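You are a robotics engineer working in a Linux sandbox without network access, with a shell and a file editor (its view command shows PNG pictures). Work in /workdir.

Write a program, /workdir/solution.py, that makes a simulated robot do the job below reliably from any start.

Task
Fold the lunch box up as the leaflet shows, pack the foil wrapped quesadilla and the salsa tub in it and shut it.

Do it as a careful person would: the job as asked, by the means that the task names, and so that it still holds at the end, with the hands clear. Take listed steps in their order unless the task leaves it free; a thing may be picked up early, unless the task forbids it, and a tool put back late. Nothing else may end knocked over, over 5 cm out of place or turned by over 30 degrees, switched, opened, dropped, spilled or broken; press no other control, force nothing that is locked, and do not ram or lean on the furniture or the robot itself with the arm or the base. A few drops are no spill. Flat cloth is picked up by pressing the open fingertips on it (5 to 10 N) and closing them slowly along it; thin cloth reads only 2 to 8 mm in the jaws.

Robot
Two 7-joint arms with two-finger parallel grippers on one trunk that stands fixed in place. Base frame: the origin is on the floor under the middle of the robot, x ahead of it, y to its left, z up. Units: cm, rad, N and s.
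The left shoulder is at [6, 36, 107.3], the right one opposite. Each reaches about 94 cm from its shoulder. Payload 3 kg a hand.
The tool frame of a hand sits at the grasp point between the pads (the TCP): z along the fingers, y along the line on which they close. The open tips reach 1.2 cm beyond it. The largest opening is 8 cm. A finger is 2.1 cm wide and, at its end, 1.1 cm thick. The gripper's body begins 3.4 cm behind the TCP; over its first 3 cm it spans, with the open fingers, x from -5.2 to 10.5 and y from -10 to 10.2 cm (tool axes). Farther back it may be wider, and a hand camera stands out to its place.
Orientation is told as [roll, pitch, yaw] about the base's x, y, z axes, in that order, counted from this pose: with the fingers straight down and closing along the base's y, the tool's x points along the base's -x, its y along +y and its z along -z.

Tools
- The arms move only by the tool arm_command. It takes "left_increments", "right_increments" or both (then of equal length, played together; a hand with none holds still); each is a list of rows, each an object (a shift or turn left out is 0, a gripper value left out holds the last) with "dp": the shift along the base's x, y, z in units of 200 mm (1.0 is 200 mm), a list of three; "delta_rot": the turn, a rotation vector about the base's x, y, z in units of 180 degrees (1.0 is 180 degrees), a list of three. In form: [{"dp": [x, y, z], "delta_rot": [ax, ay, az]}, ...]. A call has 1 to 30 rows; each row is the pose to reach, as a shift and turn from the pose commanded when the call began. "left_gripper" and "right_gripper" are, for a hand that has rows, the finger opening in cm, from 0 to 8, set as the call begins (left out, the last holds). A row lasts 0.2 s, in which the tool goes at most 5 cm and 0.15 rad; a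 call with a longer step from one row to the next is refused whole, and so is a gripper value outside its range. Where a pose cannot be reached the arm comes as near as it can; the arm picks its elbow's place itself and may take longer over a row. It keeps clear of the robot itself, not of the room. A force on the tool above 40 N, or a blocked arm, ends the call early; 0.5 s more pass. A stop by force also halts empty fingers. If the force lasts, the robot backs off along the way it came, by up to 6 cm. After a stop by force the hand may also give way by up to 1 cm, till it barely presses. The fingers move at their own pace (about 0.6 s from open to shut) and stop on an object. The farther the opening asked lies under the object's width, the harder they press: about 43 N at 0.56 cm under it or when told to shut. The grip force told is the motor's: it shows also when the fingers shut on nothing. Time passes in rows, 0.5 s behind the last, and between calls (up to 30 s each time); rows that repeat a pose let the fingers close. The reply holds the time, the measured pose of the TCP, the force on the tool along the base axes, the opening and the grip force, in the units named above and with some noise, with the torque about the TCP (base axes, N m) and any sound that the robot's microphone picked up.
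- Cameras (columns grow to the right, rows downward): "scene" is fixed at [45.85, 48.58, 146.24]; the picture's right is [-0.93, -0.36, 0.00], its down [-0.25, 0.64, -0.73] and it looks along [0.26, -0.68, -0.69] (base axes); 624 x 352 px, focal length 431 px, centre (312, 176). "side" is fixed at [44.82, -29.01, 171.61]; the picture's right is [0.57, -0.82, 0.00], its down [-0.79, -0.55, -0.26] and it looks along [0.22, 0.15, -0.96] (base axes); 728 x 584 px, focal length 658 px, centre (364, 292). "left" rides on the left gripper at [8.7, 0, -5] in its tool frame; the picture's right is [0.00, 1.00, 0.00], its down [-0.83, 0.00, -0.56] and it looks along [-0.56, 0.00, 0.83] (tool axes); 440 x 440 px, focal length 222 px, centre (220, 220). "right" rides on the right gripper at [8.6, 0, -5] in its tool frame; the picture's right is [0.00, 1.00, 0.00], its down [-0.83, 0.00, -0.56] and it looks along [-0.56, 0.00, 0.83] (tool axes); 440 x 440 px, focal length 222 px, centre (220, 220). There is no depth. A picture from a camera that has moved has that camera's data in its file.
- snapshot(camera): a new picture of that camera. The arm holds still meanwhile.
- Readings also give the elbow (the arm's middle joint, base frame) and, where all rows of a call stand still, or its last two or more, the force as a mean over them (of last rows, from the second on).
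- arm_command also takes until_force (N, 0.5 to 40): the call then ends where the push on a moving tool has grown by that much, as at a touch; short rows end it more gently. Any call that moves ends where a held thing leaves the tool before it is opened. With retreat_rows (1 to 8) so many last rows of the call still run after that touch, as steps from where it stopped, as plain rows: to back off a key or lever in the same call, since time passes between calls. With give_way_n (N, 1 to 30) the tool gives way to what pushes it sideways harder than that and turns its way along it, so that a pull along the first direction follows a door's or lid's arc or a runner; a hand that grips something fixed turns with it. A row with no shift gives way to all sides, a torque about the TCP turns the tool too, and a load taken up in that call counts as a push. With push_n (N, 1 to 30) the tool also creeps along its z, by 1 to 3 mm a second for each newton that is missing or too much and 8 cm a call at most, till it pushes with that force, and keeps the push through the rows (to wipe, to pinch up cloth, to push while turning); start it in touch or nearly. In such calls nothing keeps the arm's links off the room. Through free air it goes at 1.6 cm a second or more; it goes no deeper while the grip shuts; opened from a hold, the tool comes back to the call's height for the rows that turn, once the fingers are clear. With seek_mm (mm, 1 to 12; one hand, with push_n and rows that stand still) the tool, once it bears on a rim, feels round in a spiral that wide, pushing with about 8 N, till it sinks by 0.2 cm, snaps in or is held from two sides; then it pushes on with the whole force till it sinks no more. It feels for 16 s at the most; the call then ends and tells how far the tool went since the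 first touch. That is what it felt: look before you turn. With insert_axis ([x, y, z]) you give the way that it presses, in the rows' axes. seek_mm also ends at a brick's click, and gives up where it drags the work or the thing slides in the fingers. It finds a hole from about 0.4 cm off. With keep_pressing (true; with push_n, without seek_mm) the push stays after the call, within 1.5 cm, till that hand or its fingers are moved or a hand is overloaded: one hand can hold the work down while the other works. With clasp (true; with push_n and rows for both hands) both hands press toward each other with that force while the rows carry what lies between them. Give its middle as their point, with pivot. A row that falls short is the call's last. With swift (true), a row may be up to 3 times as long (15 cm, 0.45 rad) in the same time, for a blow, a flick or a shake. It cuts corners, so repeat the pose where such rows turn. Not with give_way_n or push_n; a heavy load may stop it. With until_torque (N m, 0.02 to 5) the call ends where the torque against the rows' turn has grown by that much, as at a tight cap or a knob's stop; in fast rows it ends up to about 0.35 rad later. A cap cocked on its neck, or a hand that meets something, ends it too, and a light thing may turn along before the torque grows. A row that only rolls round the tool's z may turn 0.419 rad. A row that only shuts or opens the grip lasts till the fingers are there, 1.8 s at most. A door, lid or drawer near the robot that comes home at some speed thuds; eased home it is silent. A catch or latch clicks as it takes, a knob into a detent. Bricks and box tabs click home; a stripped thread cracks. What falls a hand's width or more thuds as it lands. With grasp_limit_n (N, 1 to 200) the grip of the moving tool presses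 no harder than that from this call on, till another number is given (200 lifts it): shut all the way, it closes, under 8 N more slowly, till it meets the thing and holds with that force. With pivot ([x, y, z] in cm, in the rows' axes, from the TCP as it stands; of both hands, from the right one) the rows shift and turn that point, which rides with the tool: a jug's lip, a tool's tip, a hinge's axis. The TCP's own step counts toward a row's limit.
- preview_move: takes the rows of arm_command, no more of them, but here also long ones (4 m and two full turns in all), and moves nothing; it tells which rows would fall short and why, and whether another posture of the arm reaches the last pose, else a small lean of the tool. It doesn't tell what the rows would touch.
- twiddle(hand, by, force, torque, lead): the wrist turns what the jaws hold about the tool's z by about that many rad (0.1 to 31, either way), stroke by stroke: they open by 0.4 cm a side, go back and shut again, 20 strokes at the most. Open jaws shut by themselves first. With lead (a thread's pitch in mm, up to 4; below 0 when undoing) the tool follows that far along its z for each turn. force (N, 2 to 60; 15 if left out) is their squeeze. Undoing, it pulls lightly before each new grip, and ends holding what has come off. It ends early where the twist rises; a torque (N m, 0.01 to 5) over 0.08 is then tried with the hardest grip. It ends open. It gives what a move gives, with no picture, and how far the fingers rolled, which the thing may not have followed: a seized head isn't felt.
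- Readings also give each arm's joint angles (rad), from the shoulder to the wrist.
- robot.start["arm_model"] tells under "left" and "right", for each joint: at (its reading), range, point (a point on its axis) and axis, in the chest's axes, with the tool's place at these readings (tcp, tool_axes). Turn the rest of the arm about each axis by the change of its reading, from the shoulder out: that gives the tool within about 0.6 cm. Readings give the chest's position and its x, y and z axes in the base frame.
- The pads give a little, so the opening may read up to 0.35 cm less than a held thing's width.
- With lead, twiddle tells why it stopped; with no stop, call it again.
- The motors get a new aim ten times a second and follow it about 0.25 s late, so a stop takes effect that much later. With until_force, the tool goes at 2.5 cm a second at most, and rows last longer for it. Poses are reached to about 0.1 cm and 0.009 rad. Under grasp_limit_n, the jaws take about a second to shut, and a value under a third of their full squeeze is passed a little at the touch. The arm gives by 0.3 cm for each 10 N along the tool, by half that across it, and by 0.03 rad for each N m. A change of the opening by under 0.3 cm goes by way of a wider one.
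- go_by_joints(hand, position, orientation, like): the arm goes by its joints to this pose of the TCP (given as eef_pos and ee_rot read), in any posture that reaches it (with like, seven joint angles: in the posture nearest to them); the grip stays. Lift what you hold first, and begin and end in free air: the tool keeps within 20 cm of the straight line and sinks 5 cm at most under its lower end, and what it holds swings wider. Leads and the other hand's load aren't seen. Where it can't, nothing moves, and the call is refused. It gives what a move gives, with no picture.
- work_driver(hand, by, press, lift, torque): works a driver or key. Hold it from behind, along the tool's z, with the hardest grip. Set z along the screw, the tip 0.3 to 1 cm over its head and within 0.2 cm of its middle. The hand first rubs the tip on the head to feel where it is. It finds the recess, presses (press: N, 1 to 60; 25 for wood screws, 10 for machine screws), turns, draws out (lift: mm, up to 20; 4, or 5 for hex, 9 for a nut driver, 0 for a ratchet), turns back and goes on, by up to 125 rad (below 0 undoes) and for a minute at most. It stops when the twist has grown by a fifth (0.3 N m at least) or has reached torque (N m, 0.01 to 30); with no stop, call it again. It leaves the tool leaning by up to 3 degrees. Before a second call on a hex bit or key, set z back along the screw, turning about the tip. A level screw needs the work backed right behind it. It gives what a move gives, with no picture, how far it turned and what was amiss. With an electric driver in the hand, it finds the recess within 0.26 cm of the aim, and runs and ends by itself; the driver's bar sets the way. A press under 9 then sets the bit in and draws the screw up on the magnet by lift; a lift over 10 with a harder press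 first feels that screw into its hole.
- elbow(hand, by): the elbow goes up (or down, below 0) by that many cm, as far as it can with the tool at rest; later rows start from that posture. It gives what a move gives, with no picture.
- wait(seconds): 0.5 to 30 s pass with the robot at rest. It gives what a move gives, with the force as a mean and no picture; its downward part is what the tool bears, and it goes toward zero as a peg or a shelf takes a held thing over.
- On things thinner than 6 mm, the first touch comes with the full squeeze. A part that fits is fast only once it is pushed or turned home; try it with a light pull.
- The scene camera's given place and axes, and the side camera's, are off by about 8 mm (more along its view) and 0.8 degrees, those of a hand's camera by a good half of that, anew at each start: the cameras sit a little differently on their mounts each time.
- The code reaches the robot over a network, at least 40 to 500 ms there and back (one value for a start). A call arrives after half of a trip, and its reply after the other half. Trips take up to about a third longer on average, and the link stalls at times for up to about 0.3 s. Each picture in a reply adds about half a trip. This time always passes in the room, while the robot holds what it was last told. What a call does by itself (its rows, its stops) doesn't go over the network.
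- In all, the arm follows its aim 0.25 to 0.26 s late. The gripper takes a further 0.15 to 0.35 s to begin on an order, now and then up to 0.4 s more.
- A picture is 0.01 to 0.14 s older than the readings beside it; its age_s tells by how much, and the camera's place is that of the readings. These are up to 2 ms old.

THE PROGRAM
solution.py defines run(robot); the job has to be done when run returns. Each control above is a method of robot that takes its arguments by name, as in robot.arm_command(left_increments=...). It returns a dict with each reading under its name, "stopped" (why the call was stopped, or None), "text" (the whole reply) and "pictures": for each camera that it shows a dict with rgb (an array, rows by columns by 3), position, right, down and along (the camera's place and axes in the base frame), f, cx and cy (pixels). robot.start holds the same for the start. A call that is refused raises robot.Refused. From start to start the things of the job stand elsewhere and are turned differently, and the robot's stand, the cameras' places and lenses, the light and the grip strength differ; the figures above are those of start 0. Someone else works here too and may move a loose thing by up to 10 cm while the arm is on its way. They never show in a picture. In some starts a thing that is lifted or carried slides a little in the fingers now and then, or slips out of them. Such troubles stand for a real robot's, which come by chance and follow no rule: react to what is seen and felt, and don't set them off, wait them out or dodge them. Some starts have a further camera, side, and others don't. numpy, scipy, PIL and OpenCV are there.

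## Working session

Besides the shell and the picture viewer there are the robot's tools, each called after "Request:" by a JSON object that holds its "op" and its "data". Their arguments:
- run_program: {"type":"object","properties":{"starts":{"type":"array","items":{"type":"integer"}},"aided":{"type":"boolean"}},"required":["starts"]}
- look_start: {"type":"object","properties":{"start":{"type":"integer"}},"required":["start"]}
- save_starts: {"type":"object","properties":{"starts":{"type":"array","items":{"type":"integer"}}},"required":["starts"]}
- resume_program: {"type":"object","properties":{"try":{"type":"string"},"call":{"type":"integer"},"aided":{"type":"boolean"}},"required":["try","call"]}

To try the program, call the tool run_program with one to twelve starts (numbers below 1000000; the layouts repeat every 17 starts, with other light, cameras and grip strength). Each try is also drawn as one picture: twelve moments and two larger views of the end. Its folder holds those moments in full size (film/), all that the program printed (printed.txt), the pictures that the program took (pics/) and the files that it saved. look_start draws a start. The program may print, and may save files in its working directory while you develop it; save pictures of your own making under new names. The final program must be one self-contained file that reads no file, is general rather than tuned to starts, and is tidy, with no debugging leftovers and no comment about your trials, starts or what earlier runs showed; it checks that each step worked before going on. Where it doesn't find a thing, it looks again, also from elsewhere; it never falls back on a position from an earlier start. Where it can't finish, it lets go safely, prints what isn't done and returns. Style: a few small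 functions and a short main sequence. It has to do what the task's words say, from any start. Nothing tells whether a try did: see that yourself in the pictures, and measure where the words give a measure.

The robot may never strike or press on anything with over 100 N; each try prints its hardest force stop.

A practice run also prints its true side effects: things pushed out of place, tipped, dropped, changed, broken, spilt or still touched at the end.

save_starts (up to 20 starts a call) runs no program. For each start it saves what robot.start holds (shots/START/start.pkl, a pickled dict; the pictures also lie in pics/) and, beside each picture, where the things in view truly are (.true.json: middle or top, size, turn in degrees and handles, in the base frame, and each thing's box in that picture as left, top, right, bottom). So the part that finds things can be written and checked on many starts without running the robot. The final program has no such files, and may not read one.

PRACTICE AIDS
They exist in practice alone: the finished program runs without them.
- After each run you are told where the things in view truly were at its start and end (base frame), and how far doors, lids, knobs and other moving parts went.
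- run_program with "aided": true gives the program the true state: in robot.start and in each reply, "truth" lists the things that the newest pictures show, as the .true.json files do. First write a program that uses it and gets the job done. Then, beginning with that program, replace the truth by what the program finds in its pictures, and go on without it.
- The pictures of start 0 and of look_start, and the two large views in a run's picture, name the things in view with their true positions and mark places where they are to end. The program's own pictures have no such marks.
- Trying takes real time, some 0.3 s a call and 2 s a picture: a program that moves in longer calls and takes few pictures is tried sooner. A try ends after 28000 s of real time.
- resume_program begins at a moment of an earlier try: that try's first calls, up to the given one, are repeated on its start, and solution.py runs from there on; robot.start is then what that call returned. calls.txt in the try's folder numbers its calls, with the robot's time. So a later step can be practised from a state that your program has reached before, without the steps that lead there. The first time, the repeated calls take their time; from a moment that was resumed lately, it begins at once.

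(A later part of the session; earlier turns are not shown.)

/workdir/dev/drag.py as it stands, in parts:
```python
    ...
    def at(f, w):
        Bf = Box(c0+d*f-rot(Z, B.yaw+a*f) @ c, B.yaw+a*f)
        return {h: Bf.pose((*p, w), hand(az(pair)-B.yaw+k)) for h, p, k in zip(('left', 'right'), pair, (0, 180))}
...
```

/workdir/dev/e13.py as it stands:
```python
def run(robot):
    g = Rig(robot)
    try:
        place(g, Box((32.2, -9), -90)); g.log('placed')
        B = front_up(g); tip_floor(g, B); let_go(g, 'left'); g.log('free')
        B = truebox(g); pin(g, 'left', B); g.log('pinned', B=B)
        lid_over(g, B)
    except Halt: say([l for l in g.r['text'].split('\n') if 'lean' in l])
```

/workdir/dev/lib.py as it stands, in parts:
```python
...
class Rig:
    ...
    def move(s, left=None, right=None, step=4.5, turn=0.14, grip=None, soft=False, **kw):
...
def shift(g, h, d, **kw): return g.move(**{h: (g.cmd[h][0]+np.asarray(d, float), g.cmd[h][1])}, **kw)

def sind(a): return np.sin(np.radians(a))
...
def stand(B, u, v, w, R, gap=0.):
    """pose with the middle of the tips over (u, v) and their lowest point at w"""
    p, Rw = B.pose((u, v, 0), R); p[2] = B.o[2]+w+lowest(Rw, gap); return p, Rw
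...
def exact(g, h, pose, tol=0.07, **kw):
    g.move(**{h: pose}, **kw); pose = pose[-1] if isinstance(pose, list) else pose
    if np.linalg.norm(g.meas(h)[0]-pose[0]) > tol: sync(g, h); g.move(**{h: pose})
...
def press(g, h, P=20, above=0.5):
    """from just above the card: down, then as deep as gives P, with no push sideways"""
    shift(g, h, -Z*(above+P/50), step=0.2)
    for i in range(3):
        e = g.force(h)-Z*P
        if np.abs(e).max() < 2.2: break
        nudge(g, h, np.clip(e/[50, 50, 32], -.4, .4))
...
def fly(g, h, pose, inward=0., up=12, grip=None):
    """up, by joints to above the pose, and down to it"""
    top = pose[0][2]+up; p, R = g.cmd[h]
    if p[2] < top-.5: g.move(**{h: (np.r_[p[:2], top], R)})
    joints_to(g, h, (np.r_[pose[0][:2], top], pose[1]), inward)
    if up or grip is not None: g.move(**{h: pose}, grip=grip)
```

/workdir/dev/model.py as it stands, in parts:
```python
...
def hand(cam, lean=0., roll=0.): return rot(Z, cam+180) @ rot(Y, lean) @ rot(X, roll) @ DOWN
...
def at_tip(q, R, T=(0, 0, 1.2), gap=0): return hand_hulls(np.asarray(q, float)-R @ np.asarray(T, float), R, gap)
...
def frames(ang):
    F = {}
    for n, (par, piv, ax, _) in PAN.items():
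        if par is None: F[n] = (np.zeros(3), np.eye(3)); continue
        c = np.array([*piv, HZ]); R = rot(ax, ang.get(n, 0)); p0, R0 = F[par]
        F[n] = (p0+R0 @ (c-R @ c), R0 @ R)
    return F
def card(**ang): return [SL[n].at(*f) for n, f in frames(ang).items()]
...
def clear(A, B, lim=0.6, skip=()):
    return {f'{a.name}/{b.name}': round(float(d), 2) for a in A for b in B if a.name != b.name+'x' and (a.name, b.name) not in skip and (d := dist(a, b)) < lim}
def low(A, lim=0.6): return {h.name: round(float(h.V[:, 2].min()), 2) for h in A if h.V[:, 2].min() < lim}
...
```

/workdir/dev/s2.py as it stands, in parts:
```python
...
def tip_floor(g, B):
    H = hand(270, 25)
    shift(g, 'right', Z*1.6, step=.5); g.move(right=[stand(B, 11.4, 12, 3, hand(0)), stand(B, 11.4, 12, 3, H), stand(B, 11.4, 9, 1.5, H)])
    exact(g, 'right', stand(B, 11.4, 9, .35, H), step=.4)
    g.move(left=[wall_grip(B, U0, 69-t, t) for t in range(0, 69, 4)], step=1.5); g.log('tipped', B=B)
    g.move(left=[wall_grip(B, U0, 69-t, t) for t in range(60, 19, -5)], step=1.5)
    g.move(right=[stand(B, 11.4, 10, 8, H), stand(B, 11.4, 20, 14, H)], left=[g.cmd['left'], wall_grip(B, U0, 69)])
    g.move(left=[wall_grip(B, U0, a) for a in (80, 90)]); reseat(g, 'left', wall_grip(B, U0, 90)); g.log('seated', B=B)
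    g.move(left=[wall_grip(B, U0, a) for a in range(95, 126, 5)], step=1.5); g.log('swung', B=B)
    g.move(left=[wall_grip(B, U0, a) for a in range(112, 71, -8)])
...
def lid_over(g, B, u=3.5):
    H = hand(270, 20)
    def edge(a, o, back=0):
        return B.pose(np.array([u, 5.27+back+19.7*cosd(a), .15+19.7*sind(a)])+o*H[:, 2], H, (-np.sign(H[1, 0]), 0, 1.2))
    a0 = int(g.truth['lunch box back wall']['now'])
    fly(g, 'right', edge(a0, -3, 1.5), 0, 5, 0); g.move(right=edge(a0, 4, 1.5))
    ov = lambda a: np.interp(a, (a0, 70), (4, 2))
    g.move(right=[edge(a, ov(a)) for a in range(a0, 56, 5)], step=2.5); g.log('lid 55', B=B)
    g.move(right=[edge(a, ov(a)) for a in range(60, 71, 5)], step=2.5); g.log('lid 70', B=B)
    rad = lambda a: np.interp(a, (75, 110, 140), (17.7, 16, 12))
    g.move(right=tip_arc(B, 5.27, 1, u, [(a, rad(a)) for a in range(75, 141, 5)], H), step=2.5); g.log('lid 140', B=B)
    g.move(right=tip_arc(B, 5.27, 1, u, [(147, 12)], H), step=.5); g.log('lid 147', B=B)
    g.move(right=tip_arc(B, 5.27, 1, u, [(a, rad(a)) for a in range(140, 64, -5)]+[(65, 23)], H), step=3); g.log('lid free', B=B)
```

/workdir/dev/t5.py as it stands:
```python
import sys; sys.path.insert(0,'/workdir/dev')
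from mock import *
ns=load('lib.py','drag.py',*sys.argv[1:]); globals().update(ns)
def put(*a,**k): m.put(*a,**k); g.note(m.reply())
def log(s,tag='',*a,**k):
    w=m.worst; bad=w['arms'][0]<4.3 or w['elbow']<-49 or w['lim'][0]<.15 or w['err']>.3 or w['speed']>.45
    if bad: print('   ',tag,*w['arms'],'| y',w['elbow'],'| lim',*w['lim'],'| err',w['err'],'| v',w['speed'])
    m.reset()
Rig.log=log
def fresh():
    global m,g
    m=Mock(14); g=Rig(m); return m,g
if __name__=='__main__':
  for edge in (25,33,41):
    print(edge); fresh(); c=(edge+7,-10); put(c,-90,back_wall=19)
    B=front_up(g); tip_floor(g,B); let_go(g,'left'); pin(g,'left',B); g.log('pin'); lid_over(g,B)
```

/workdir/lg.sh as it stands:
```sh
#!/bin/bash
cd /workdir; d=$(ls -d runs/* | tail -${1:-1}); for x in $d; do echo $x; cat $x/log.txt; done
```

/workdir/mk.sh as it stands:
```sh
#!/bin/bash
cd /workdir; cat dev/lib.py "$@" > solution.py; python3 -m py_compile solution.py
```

Request:
{"op": "run_program", "data": {"starts": [14], "aided": true}}

```text
start 14: the program ran to its end; ended at 88 s after 48 calls; force stops 1, the hardest at 40 N; side effects: lunch left inner is still touched; picture: runs/048_start14/film.png
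truly, at the start (base frame, cm): lunch box middle [46.8, -7.0, 74.1], turned -74.0 degrees; foil wrapped quesadilla middle [40.9, -37.6, 74.8], turned -6.0 degrees; lunch box inside top [47.2, -6.9, 74.3], turned -74.0 degrees; salsa tub middle [51.3, -33.1, 75.0], turned -116.0 degrees; lunch box left wall top middle [43.0, 6.3, 74.1], turned to 0.0 degrees (shut 90.0, open 0.0); lunch box left outer wall middle [43.8, 3.5, 74.1], turned to -0.0 degrees (shut 90.0, open 0.0); lunch box left inner wall middle [42.2, 9.0, 74.1], turned to 0.0 degrees (shut 90.0, open 0.0); lunch box left front ear middle [36.6, 0.8, 74.1], turned to -0.0 degrees (shut 90.0, open 0.0); lunch box right inner wall middle [51.4, -22.9, 74.1], turned to 0.0 degrees (shut 90.0, open 0.0); lunch box left back ear middle [51.3, 5.0, 74.1], turned to 0.0 degrees (shut 90.0, open 0.0); lunch box right wall top middle [50.7, -20.2, 74.1], turned to 0.0 degrees (shut 90.0, open 0.0); lunch box right front ear middle [42.3, -19.0, 74.1], turned to -0.0 degrees (shut 90.0, open 0.0); lunch box front wall middle [39.4, -9.1, 74.1], turned to 0.0 degrees (shut 90.0, open 0.0); green lid middle [41.8, 21.2, 75.2], turned 90.0 degrees; lunch box right outer wall middle [49.9, -17.4, 74.1], turned to -0.0 degrees (shut 90.0, open 0.0); lunch box back wall middle [54.3, -4.8, 74.1], turned to -0.0 degrees (shut 90.0, open 0.0)
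truly, at the end (base frame, cm): lunch box middle [31.9, -9.1, 74.1], turned -92.0 degrees; foil wrapped quesadilla middle [40.9, -37.6, 74.8], turned -6.0 degrees; lunch box inside top [32.3, -9.2, 74.3], turned -92.0 degrees; salsa tub middle [51.3, -33.1, 75.0], turned -116.0 degrees; lunch box left inner wall middle [32.5, 7.5, 74.1], turned to 0.0 degrees (shut 90.0, open 0.0); lunch box left wall top middle [32.4, 4.6, 74.1], turned to -0.0 degrees (shut 90.0, open 0.0); lunch box tuck flap middle [54.3, -10.0, 77.2], turned to -0.0 degrees (shut 90.0, open 0.0); lunch box left outer wall middle [32.2, 1.7, 74.2], turned to -0.0 degrees (shut 90.0, open 0.0); lunch box left front ear middle [25.9, 1.3, 76.3], turned to 0.0 degrees (shut 90.0, open 0.0); lunch box left back ear middle [39.8, 0.8, 74.6], turned to -0.1 degrees (shut 90.0, open 0.0); lunch box lid middle [47.1, -9.7, 75.9], turned to -0.0 degrees (shut 90.0, open 0.0); lunch box right lid wing middle [46.9, -18.7, 76.0], turned to 1.3 degrees (shut 90.0, open 0.0); white lid middle [33.0, 21.2, 75.2], turned 90.0 degrees; green lid middle [41.8, 21.2, 75.2], turned 90.0 degrees; lunch box left lid wing middle [47.6, -0.7, 76.0], turned to 0.1 degrees (shut 90.0, open 0.0); lunch box front wall middle [25.5, -8.9, 76.4], turned to 62.9 degrees (shut 90.0, open 0.0)
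truly, parts that move: lunch box left wall top turns from 90 (shut) to 0 (open) degrees: 0 at the start, 0 to 0.3 on the way, -0 at the end; lunch box left outer wall turns from 90 (shut) to 0 (open) degrees: -0 at the start, -0 to 0.6 on the way, -0 at the end; lunch box left inner wall turns from 90 (shut) to 0 (open) degrees: 0 at the start, 0 to 0 on the way, 0 at the end; lunch box left front ear turns from 90 (shut) to 0 (open) degrees: -0 at the start, -0 to -0 on the way, 0 at the end; lunch box right inner wall turns from 90 (shut) to 0 (open) degrees: 0 at the start, 0 to 0 on the way, 0 at the end; lunch box left back ear turns from 90 (shut) to 0 (open) degrees: 0 at the start, -0.1 to 0.2 on the way, -0.1 at the end; lunch box right wall top turns from 90 (shut) to 0 (open) degrees: 0 at the start, 0 to 0.5 on the way, 0.5 at the end; lunch box right front ear turns from 90 (shut) to 0 (open) degrees: -0 at the start, -0 to 1.4 on the way, 1 at the end
```

```bash
cd /workdir; ./lg.sh
```

```text
runs/048_start14
[4] dragged -20 [-18.06  -3.88   0.  ]: l[37.01 0.30 75.49] F[5.2 4.3 11.8] g0.00 e[0.21 0.04 0.00] 0.1d r[35.49 -20.28 75.48] F[2.4 -2.8 9.9] g0.00 |  @31.5,-9.6,-92
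[5] placed: l[36.87 0.32 81.05] F[0.7 0.3 0.0] g0.00 e[0.07 0.06 -0.44] 0.3d r[35.36 -20.36 81.15] F[0.1 0.1 -0.2] g0.00 e[-0.00 -0.07 -0.34] 0.3d |  @31.3,-9.7,-92
[18] held: l[-6.29 -6.92 1.08] F[0.1 0.3 0.8] g5.98 r[6.23 5.92 1.56] F[1.4 -1.2 26.0] g7.98 e[0.11 0.04 0.82] 0.2d |  @31.9,-9.8,-93
[19] up: l[-6.21 -4.20 4.50] F[-0.2 -5.7 1.5] g6.05 r[6.19 5.61 1.57] F[0.3 1.4 22.1] g7.98 e[0.07 0.23 0.83] 1.0d | FW=59 RBE=2 RLW=1 ROW=1 @32.2,-9.7,-94
[22] gripped: l[-6.13 -6.51 3.96] F[2.1 4.7 5.6] g0.29 e[0.13 0.18 0.16] 1.0d r[6.14 5.56 1.56] F[-2.0 2.9 20.5] g7.98 e[0.03 0.17 0.82] 0.4d | FW=67 RBE=1 RFE=1 RLW=1 ROW=1 @32.1,-9.7,-93
[27] tipped: l[-6.32 -0.29 13.79] F[0.1 -3.8 2.8] g0.24 e[-0.05 -0.21 0.21] 1.3d r[11.42 9.71 1.87] F[0.3 2.5 4.1] g8.00 e[0.02 0.21 0.05] 0.5d | BW=54 FW=10 LID=7 RBE=1 RFE=1? RLW=1 ROW=1 @35.3,-9.6,-94 tilt60
[34] seated: l[-6.33 -5.10 4.10] F[-3.3 1.6 9.9] g0.24 e[-0.07 0.17 0.03] 0.6d r[11.51 20.62 15.52] F[0.6 0.1 0.3] g8.00 e[0.11 0.12 0.05] 0.3d | BW=19 FW=89 RBE=1? RFE=1 RLW=1 @32.0,-9.3,-92
[35] swung: l[-6.35 -2.93 3.42] F[0.1 -2.0 12.4] g0.24 r[11.52 20.59 15.53] F[0.9 0.2 0.6] g8.00 e[0.12 0.09 0.06] 0.3d | FW=125 RBE=1 RFE=1 RLW=1 @31.9,-9.2,-92
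[38] free: l[23.51 -2.27 83.21] F[-0.3 -0.7 0.3] g2.45 e[-0.23 0.06 -0.32] 0.9d r[52.01 -21.95 89.51] F[-0.1 -0.6 0.3] g8.00 e[0.11 -0.12 0.04] 0.3d | BW=10 FW=63 RBE=1 RFE=1 RLW=1 @31.8,-9.1,-92
[45] pinned: l[-17.35 -0.23 1.60] F[0.1 -2.0 19.1] g5.97 e[-0.18 -0.20 0.60] 0.3d r[12.13 20.64 15.53] F[0.1 -0.1 0.9] g8.00 e[0.11 0.11 0.06] 0.3d | BW=10? FW=63 RBE=1? RFE=1? RLW=1 @31.9,-9.2,-92
   STOP stopped in row 2 (right hand): the force on the tool passed its limit at 40 N (the readings are from after the stop); the commanded pose is now the measured one
[48] HALT: l[32.17 8.30 75.63] F[0.8 1.0 3.0] g5.97 r[57.97 -13.58 75.49] F[0.3 2.3 0.6] g1.17 | BW=10? FW=63 RBE=1? RFE=1? RLW=1 @31.9,-9.1,-92
[]
```

```bash
cd /workdir
python3 - <<'E'
import sys; sys.path.insert(0,'/workdir/dev')
from model import *
for lean in (25,32):
  for t in (60,66,72):
    F=frames(dict(BW=t,FW=69-t)); p,R=F['BW']; C=[h.at(-R.T@p,R.T) for h in card(BW=t,FW=69-t)]
    A=at_tip((11.4,7.8,.35+.9*np.sin(np.radians(lean))),hand(270,lean),gap=8)
    print(lean,t,clear(A,C,1.0),low(A,2))
E
python3 - <<'E'
s=open('/workdir/dev/s2.py').read()
s=s.replace("H = hand(270, 25)\n    shift","H = hand(270, 30)\n    shift").replace("11.4, 9, 1.5","11.4, 7.8, 1.5").replace("exact(g, 'right', stand(B, 11.4, 9, .35, H), step=.4)","exact(g, 'right', stand(B, 11.4, 7.8, .8, H)); press(g, 'right', 14)").replace("range(95, 126, 5)","(95, 100, 105, 110, 114, 118)")
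s=s.replace("g.move(right=[stand(B, 11.4, 10, 8, H)","shift(g, 'right', Z*1.6, step=.5); g.move(right=[stand(B, 11.4, 10, 8, H)")
s=s.replace("    fly(g, 'right', edge(a0, -3, 1.5), 0, 5, 0); g.move(right=edge(a0, 4, 1.5))\n    ov = lambda a: np.interp(a, (a0, 70), (4, 2))","    o0 = min(4, 19.7*sind(a0)-1.5); ov = lambda a: np.interp(a, (a0, 70), (o0, 2))\n    fly(g, 'right', edge(a0, -3, 1.5), 0, 5, 0); g.move(right=edge(a0, o0, 1.5))")
open('/workdir/dev/s2.py','w').write(s)
E
sed -i "s/B = truebox(g); pin(g, 'left', B)/g.log('x'); B = truebox(g); pin(g, 'left', B)/; s/; g.log('x')//; s/g.log('x'); //" dev/e13.py; python3 dev/t5.py s2.py | grep -v "lid 55"; ./mk.sh dev/drag.py dev/s2.py dev/e13.py
```

```text
25 60 {'f+/BW': 0.01, 'f+/RBE': 0.75, 'cam/ROW': 0.96, 'cam/RWT': 0.95} {'f+': 0.31, 'f-': 0.31}
25 66 {'f+/BW': 0.01, 'f+/RBE': 0.75, 'cam/ROW': 0.11, 'cam/RWT': 0.65, 'cam/RFE': 0.16} {'f+': 0.31, 'f-': 0.31}
25 72 {'f+/BW': 0.01, 'f+/RBE': 0.75, 'cam/ROW': -0.38, 'cam/RWT': 0.65, 'cam/RFE': -0.53, 'stalk/RFE': 0.97} {'f+': 0.31, 'f-': 0.31}
32 60 {'f+/BW': -0.0, 'f+/RBE': 0.75} {'f+': 0.3, 'f-': 0.3}
32 66 {'f+/BW': -0.0, 'f+/RBE': 0.75} {'f+': 0.3, 'f-': 0.3}
32 72 {'f+/BW': -0.0, 'f+/RBE': 0.75, 'cam/ROW': 0.3, 'cam/RWT': 0.65, 'cam/RFE': 0.36} {'f+': 0.3, 'f-': 0.3}
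25
    held 7.8 hand l7 | y -51.7 | lim 0.22 r 4 | err 0 | v 0.58
    tipped 6.3 hand fork | y -49.3 | lim 0.34 r 4 | err 0 | v 0.22
    pin 14.4 l7 hand | y -47.8 | lim 0.23 l 4 | err 0 | v 0.57
33
    held 7.8 hand l7 | y -51.7 | lim 0.31 l 6 | err 0 | v 0.2
    pin 14.4 l7 hand | y -45.8 | lim 0.42 l 4 | err 0 | v 0.55
41
    held 7.2 hand fork | y -51.7 | lim 0.37 l 6 | err 0 | v 0.11
```

Request:
{"op": "run_program", "data": {"starts": [14], "aided": true}}

```text
start 14: the program ran to its end; ended at 76 s after 40 calls; force stops 0; side effects: lunch front is still touched; picture: runs/049_start14/film.png
truly, at the start (base frame, cm): lunch box middle [46.8, -7.0, 74.1], turned -74.0 degrees; foil wrapped quesadilla middle [40.9, -37.6, 74.8], turned -6.0 degrees; lunch box inside top [47.2, -6.9, 74.3], turned -74.0 degrees; salsa tub middle [51.3, -33.1, 75.0], turned -116.0 degrees; lunch box left wall top middle [43.0, 6.3, 74.1], turned to 0.0 degrees (shut 90.0, open 0.0); lunch box left outer wall middle [43.8, 3.5, 74.1], turned to -0.0 degrees (shut 90.0, open 0.0); lunch box left inner wall middle [42.2, 9.0, 74.1], turned to 0.0 degrees (shut 90.0, open 0.0); lunch box left front ear middle [36.6, 0.8, 74.1], turned to -0.0 degrees (shut 90.0, open 0.0); lunch box right inner wall middle [51.4, -22.9, 74.1], turned to 0.0 degrees (shut 90.0, open 0.0); lunch box left back ear middle [51.3, 5.0, 74.1], turned to 0.0 degrees (shut 90.0, open 0.0); lunch box right wall top middle [50.7, -20.2, 74.1], turned to 0.0 degrees (shut 90.0, open 0.0); lunch box right front ear middle [42.3, -19.0, 74.1], turned to -0.0 degrees (shut 90.0, open 0.0); lunch box front wall middle [39.4, -9.1, 74.1], turned to 0.0 degrees (shut 90.0, open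 0.0); green lid middle [41.8, 21.2, 75.2], turned 90.0 degrees; lunch box right outer wall middle [49.9, -17.4, 74.1], turned to -0.0 degrees (shut 90.0, open 0.0); lunch box back wall middle [54.3, -4.8, 74.1], turned to -0.0 degrees (shut 90.0, open 0.0)
truly, at the end (base frame, cm): lunch box middle [32.1, -9.5, 74.1], turned -93.0 degrees; foil wrapped quesadilla middle [40.9, -37.6, 74.8], turned -6.0 degrees; lunch box inside top [32.5, -9.5, 74.3], turned -93.0 degrees; salsa tub middle [51.3, -33.1, 75.0], turned -116.0 degrees; lunch box left front ear middle [27.9, 1.1, 76.5], turned to 0.0 degrees (shut 90.0, open 0.0); lunch box front wall middle [27.3, -9.2, 76.6], turned to 100.4 degrees (shut 90.0, open 0.0); lunch box left outer wall middle [32.7, 1.4, 74.2], turned to 0.5 degrees (shut 90.0, open 0.0); lunch box left wall top middle [32.9, 4.3, 74.2], turned to 0.2 degrees (shut 90.0, open 0.0); lunch box left inner wall middle [33.0, 7.1, 74.2], turned to -0.0 degrees (shut 90.0, open 0.0); lunch box left back ear middle [40.2, 0.3, 75.0], turned to 0.3 degrees (shut 90.0, open 0.0); lunch box right lid wing middle [46.4, -19.3, 77.8], turned to 1.0 degrees (shut 90.0, open 0.0); lunch box back wall middle [39.7, -9.9, 75.1], turned to 21.0 degrees (shut 90.0, open 0.0); lunch box tuck flap middle [53.6, -10.7, 80.4], turned to -0.0 degrees (shut 90.0, open 0.0); lunch box right front ear middle [26.7, -19.4, 76.5], turned to 0.0 degrees (shut 90.0, open 0.0); lunch box lid middle [46.8, -10.3, 77.8], turned to -0.3 degrees (shut 90.0, open 0.0); lunch box right outer wall middle [31.4, -20.4, 74.2], turned to 0.6 degrees (shut 90.0, open 0.0)
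truly, parts that move: lunch box left wall top turns from 90 (shut) to 0 (open) degrees: 0 at the start, 0 to 0.2 on the way, 0.2 at the end; lunch box left outer wall turns from 90 (shut) to 0 (open) degrees: -0 at the start, -0 to 0.5 on the way, 0.5 at the end; lunch box left inner wall turns from 90 (shut) to 0 (open) degrees: 0 at the start, 0 to 0 on the way, -0 at the end; lunch box left front ear turns from 90 (shut) to 0 (open) degrees: -0 at the start, -0 to -0 on the way, 0 at the end; lunch box right inner wall turns from 90 (shut) to 0 (open) degrees: 0 at the start, 0 to 0 on the way, -0 at the end; lunch box left back ear turns from 90 (shut) to 0 (open) degrees: 0 at the start, 0 to 0.3 on the way, 0.3 at the end; lunch box right wall top turns from 90 (shut) to 0 (open) degrees: 0 at the start, 0 to 0.4 on the way, 0.4 at the end; lunch box right front ear turns from 90 (shut) to 0 (open) degrees: -0 at the start, -0 to -0 on the way, 0 at the end
```

```bash
cd /workdir; ./lg.sh | tail -n +4
```

```text
[18] held: l[-6.21 -6.86 1.10] F[0.2 -0.2 -0.1] g5.98 e[0.06 0.11 0.08] 0.3d r[6.13 5.96 1.54] F[-1.8 0.3 27.3] g7.97 e[-0.02 0.09 1.00] 0.5d ql[2.2 1.0 -1.1 2.5 -1.2 -0.6 1.1] |  @32.2,-9.9,-93
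[19] up: l[-6.19 -4.20 4.56] F[0.5 -4.2 0.4] g6.03 r[6.13 5.58 1.53] F[1.6 3.2 29.9] g7.97 e[-0.01 0.21 0.99] 1.3d | FW=58 RBE=1 RLW=1 ROW=1 @32.5,-9.8,-95
[22] gripped: l[-6.12 -6.45 3.98] F[1.9 4.7 4.9] g0.27 e[0.15 0.24 0.18] 1.1d r[6.07 5.52 1.53] F[-0.6 2.3 30.6] g7.97 e[-0.07 0.14 0.99] 0.7d | FW=67 RBE=1 RLW=1 ROW=1 @32.4,-9.8,-94
[31] tipped: l[-6.26 -0.32 13.62] F[0.2 -3.0 -0.3] g0.24 e[0.01 -0.23 0.04] 0.9d r[11.20 8.56 1.73] F[-2.9 -0.6 14.1] g8.04 e[-0.35 0.32 0.34] 1.2d | BW=63 FW=7 LID=1 RBE=1 RLW=1 ROW=1 @35.3,-9.7,-94 tilt64
[39] seated: l[-6.19 -5.20 4.10] F[0.2 1.0 7.5] g0.33 r[11.17 20.85 15.36] F[0.2 0.3 0.2] g8.04 e[-0.23 0.25 -0.13] 0.3d ql[1.5 0.7 -0.7 2.2 -2.0 -0.6 1.5] | BW=21 FW=88 RBE=1? RLW=1 ROW=1 @32.2,-9.5,-93
   NOTE left hand out of reach, approached as far as the arm can: row 3 (row 3: joint 6, 7 at its end (1 is at the shoulder); short by 0.4 cm and 0.087 rad)
   short by [-1.03  0.05  0.31] q [ 0.87  0.69  0.02  1.93 -2.72 -0.58  2.05]
[40] HALT: l[27.87 -3.24 77.92] F[-0.2 0.7 6.3] g0.29 r[52.26 -21.97 89.37] F[-0.2 0.4 1.0] g8.04 e[0.29 0.22 -0.12] 0.3d ql[0.9 0.7 0.0 1.9 -2.7 -0.6 2.0] | BW=21 FW=100 RBE=1? RLW=1 ROW=1 @32.1,-9.5,-93
[]
```

```bash
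cd /workdir; ls; ls runs | tail -5
```

```text
__pycache__
dev
lg.sh
mk.sh
pics
runs
shots
solution.py
start0
045_start14
046_start14
047_start14
048_start14
049_start14
```

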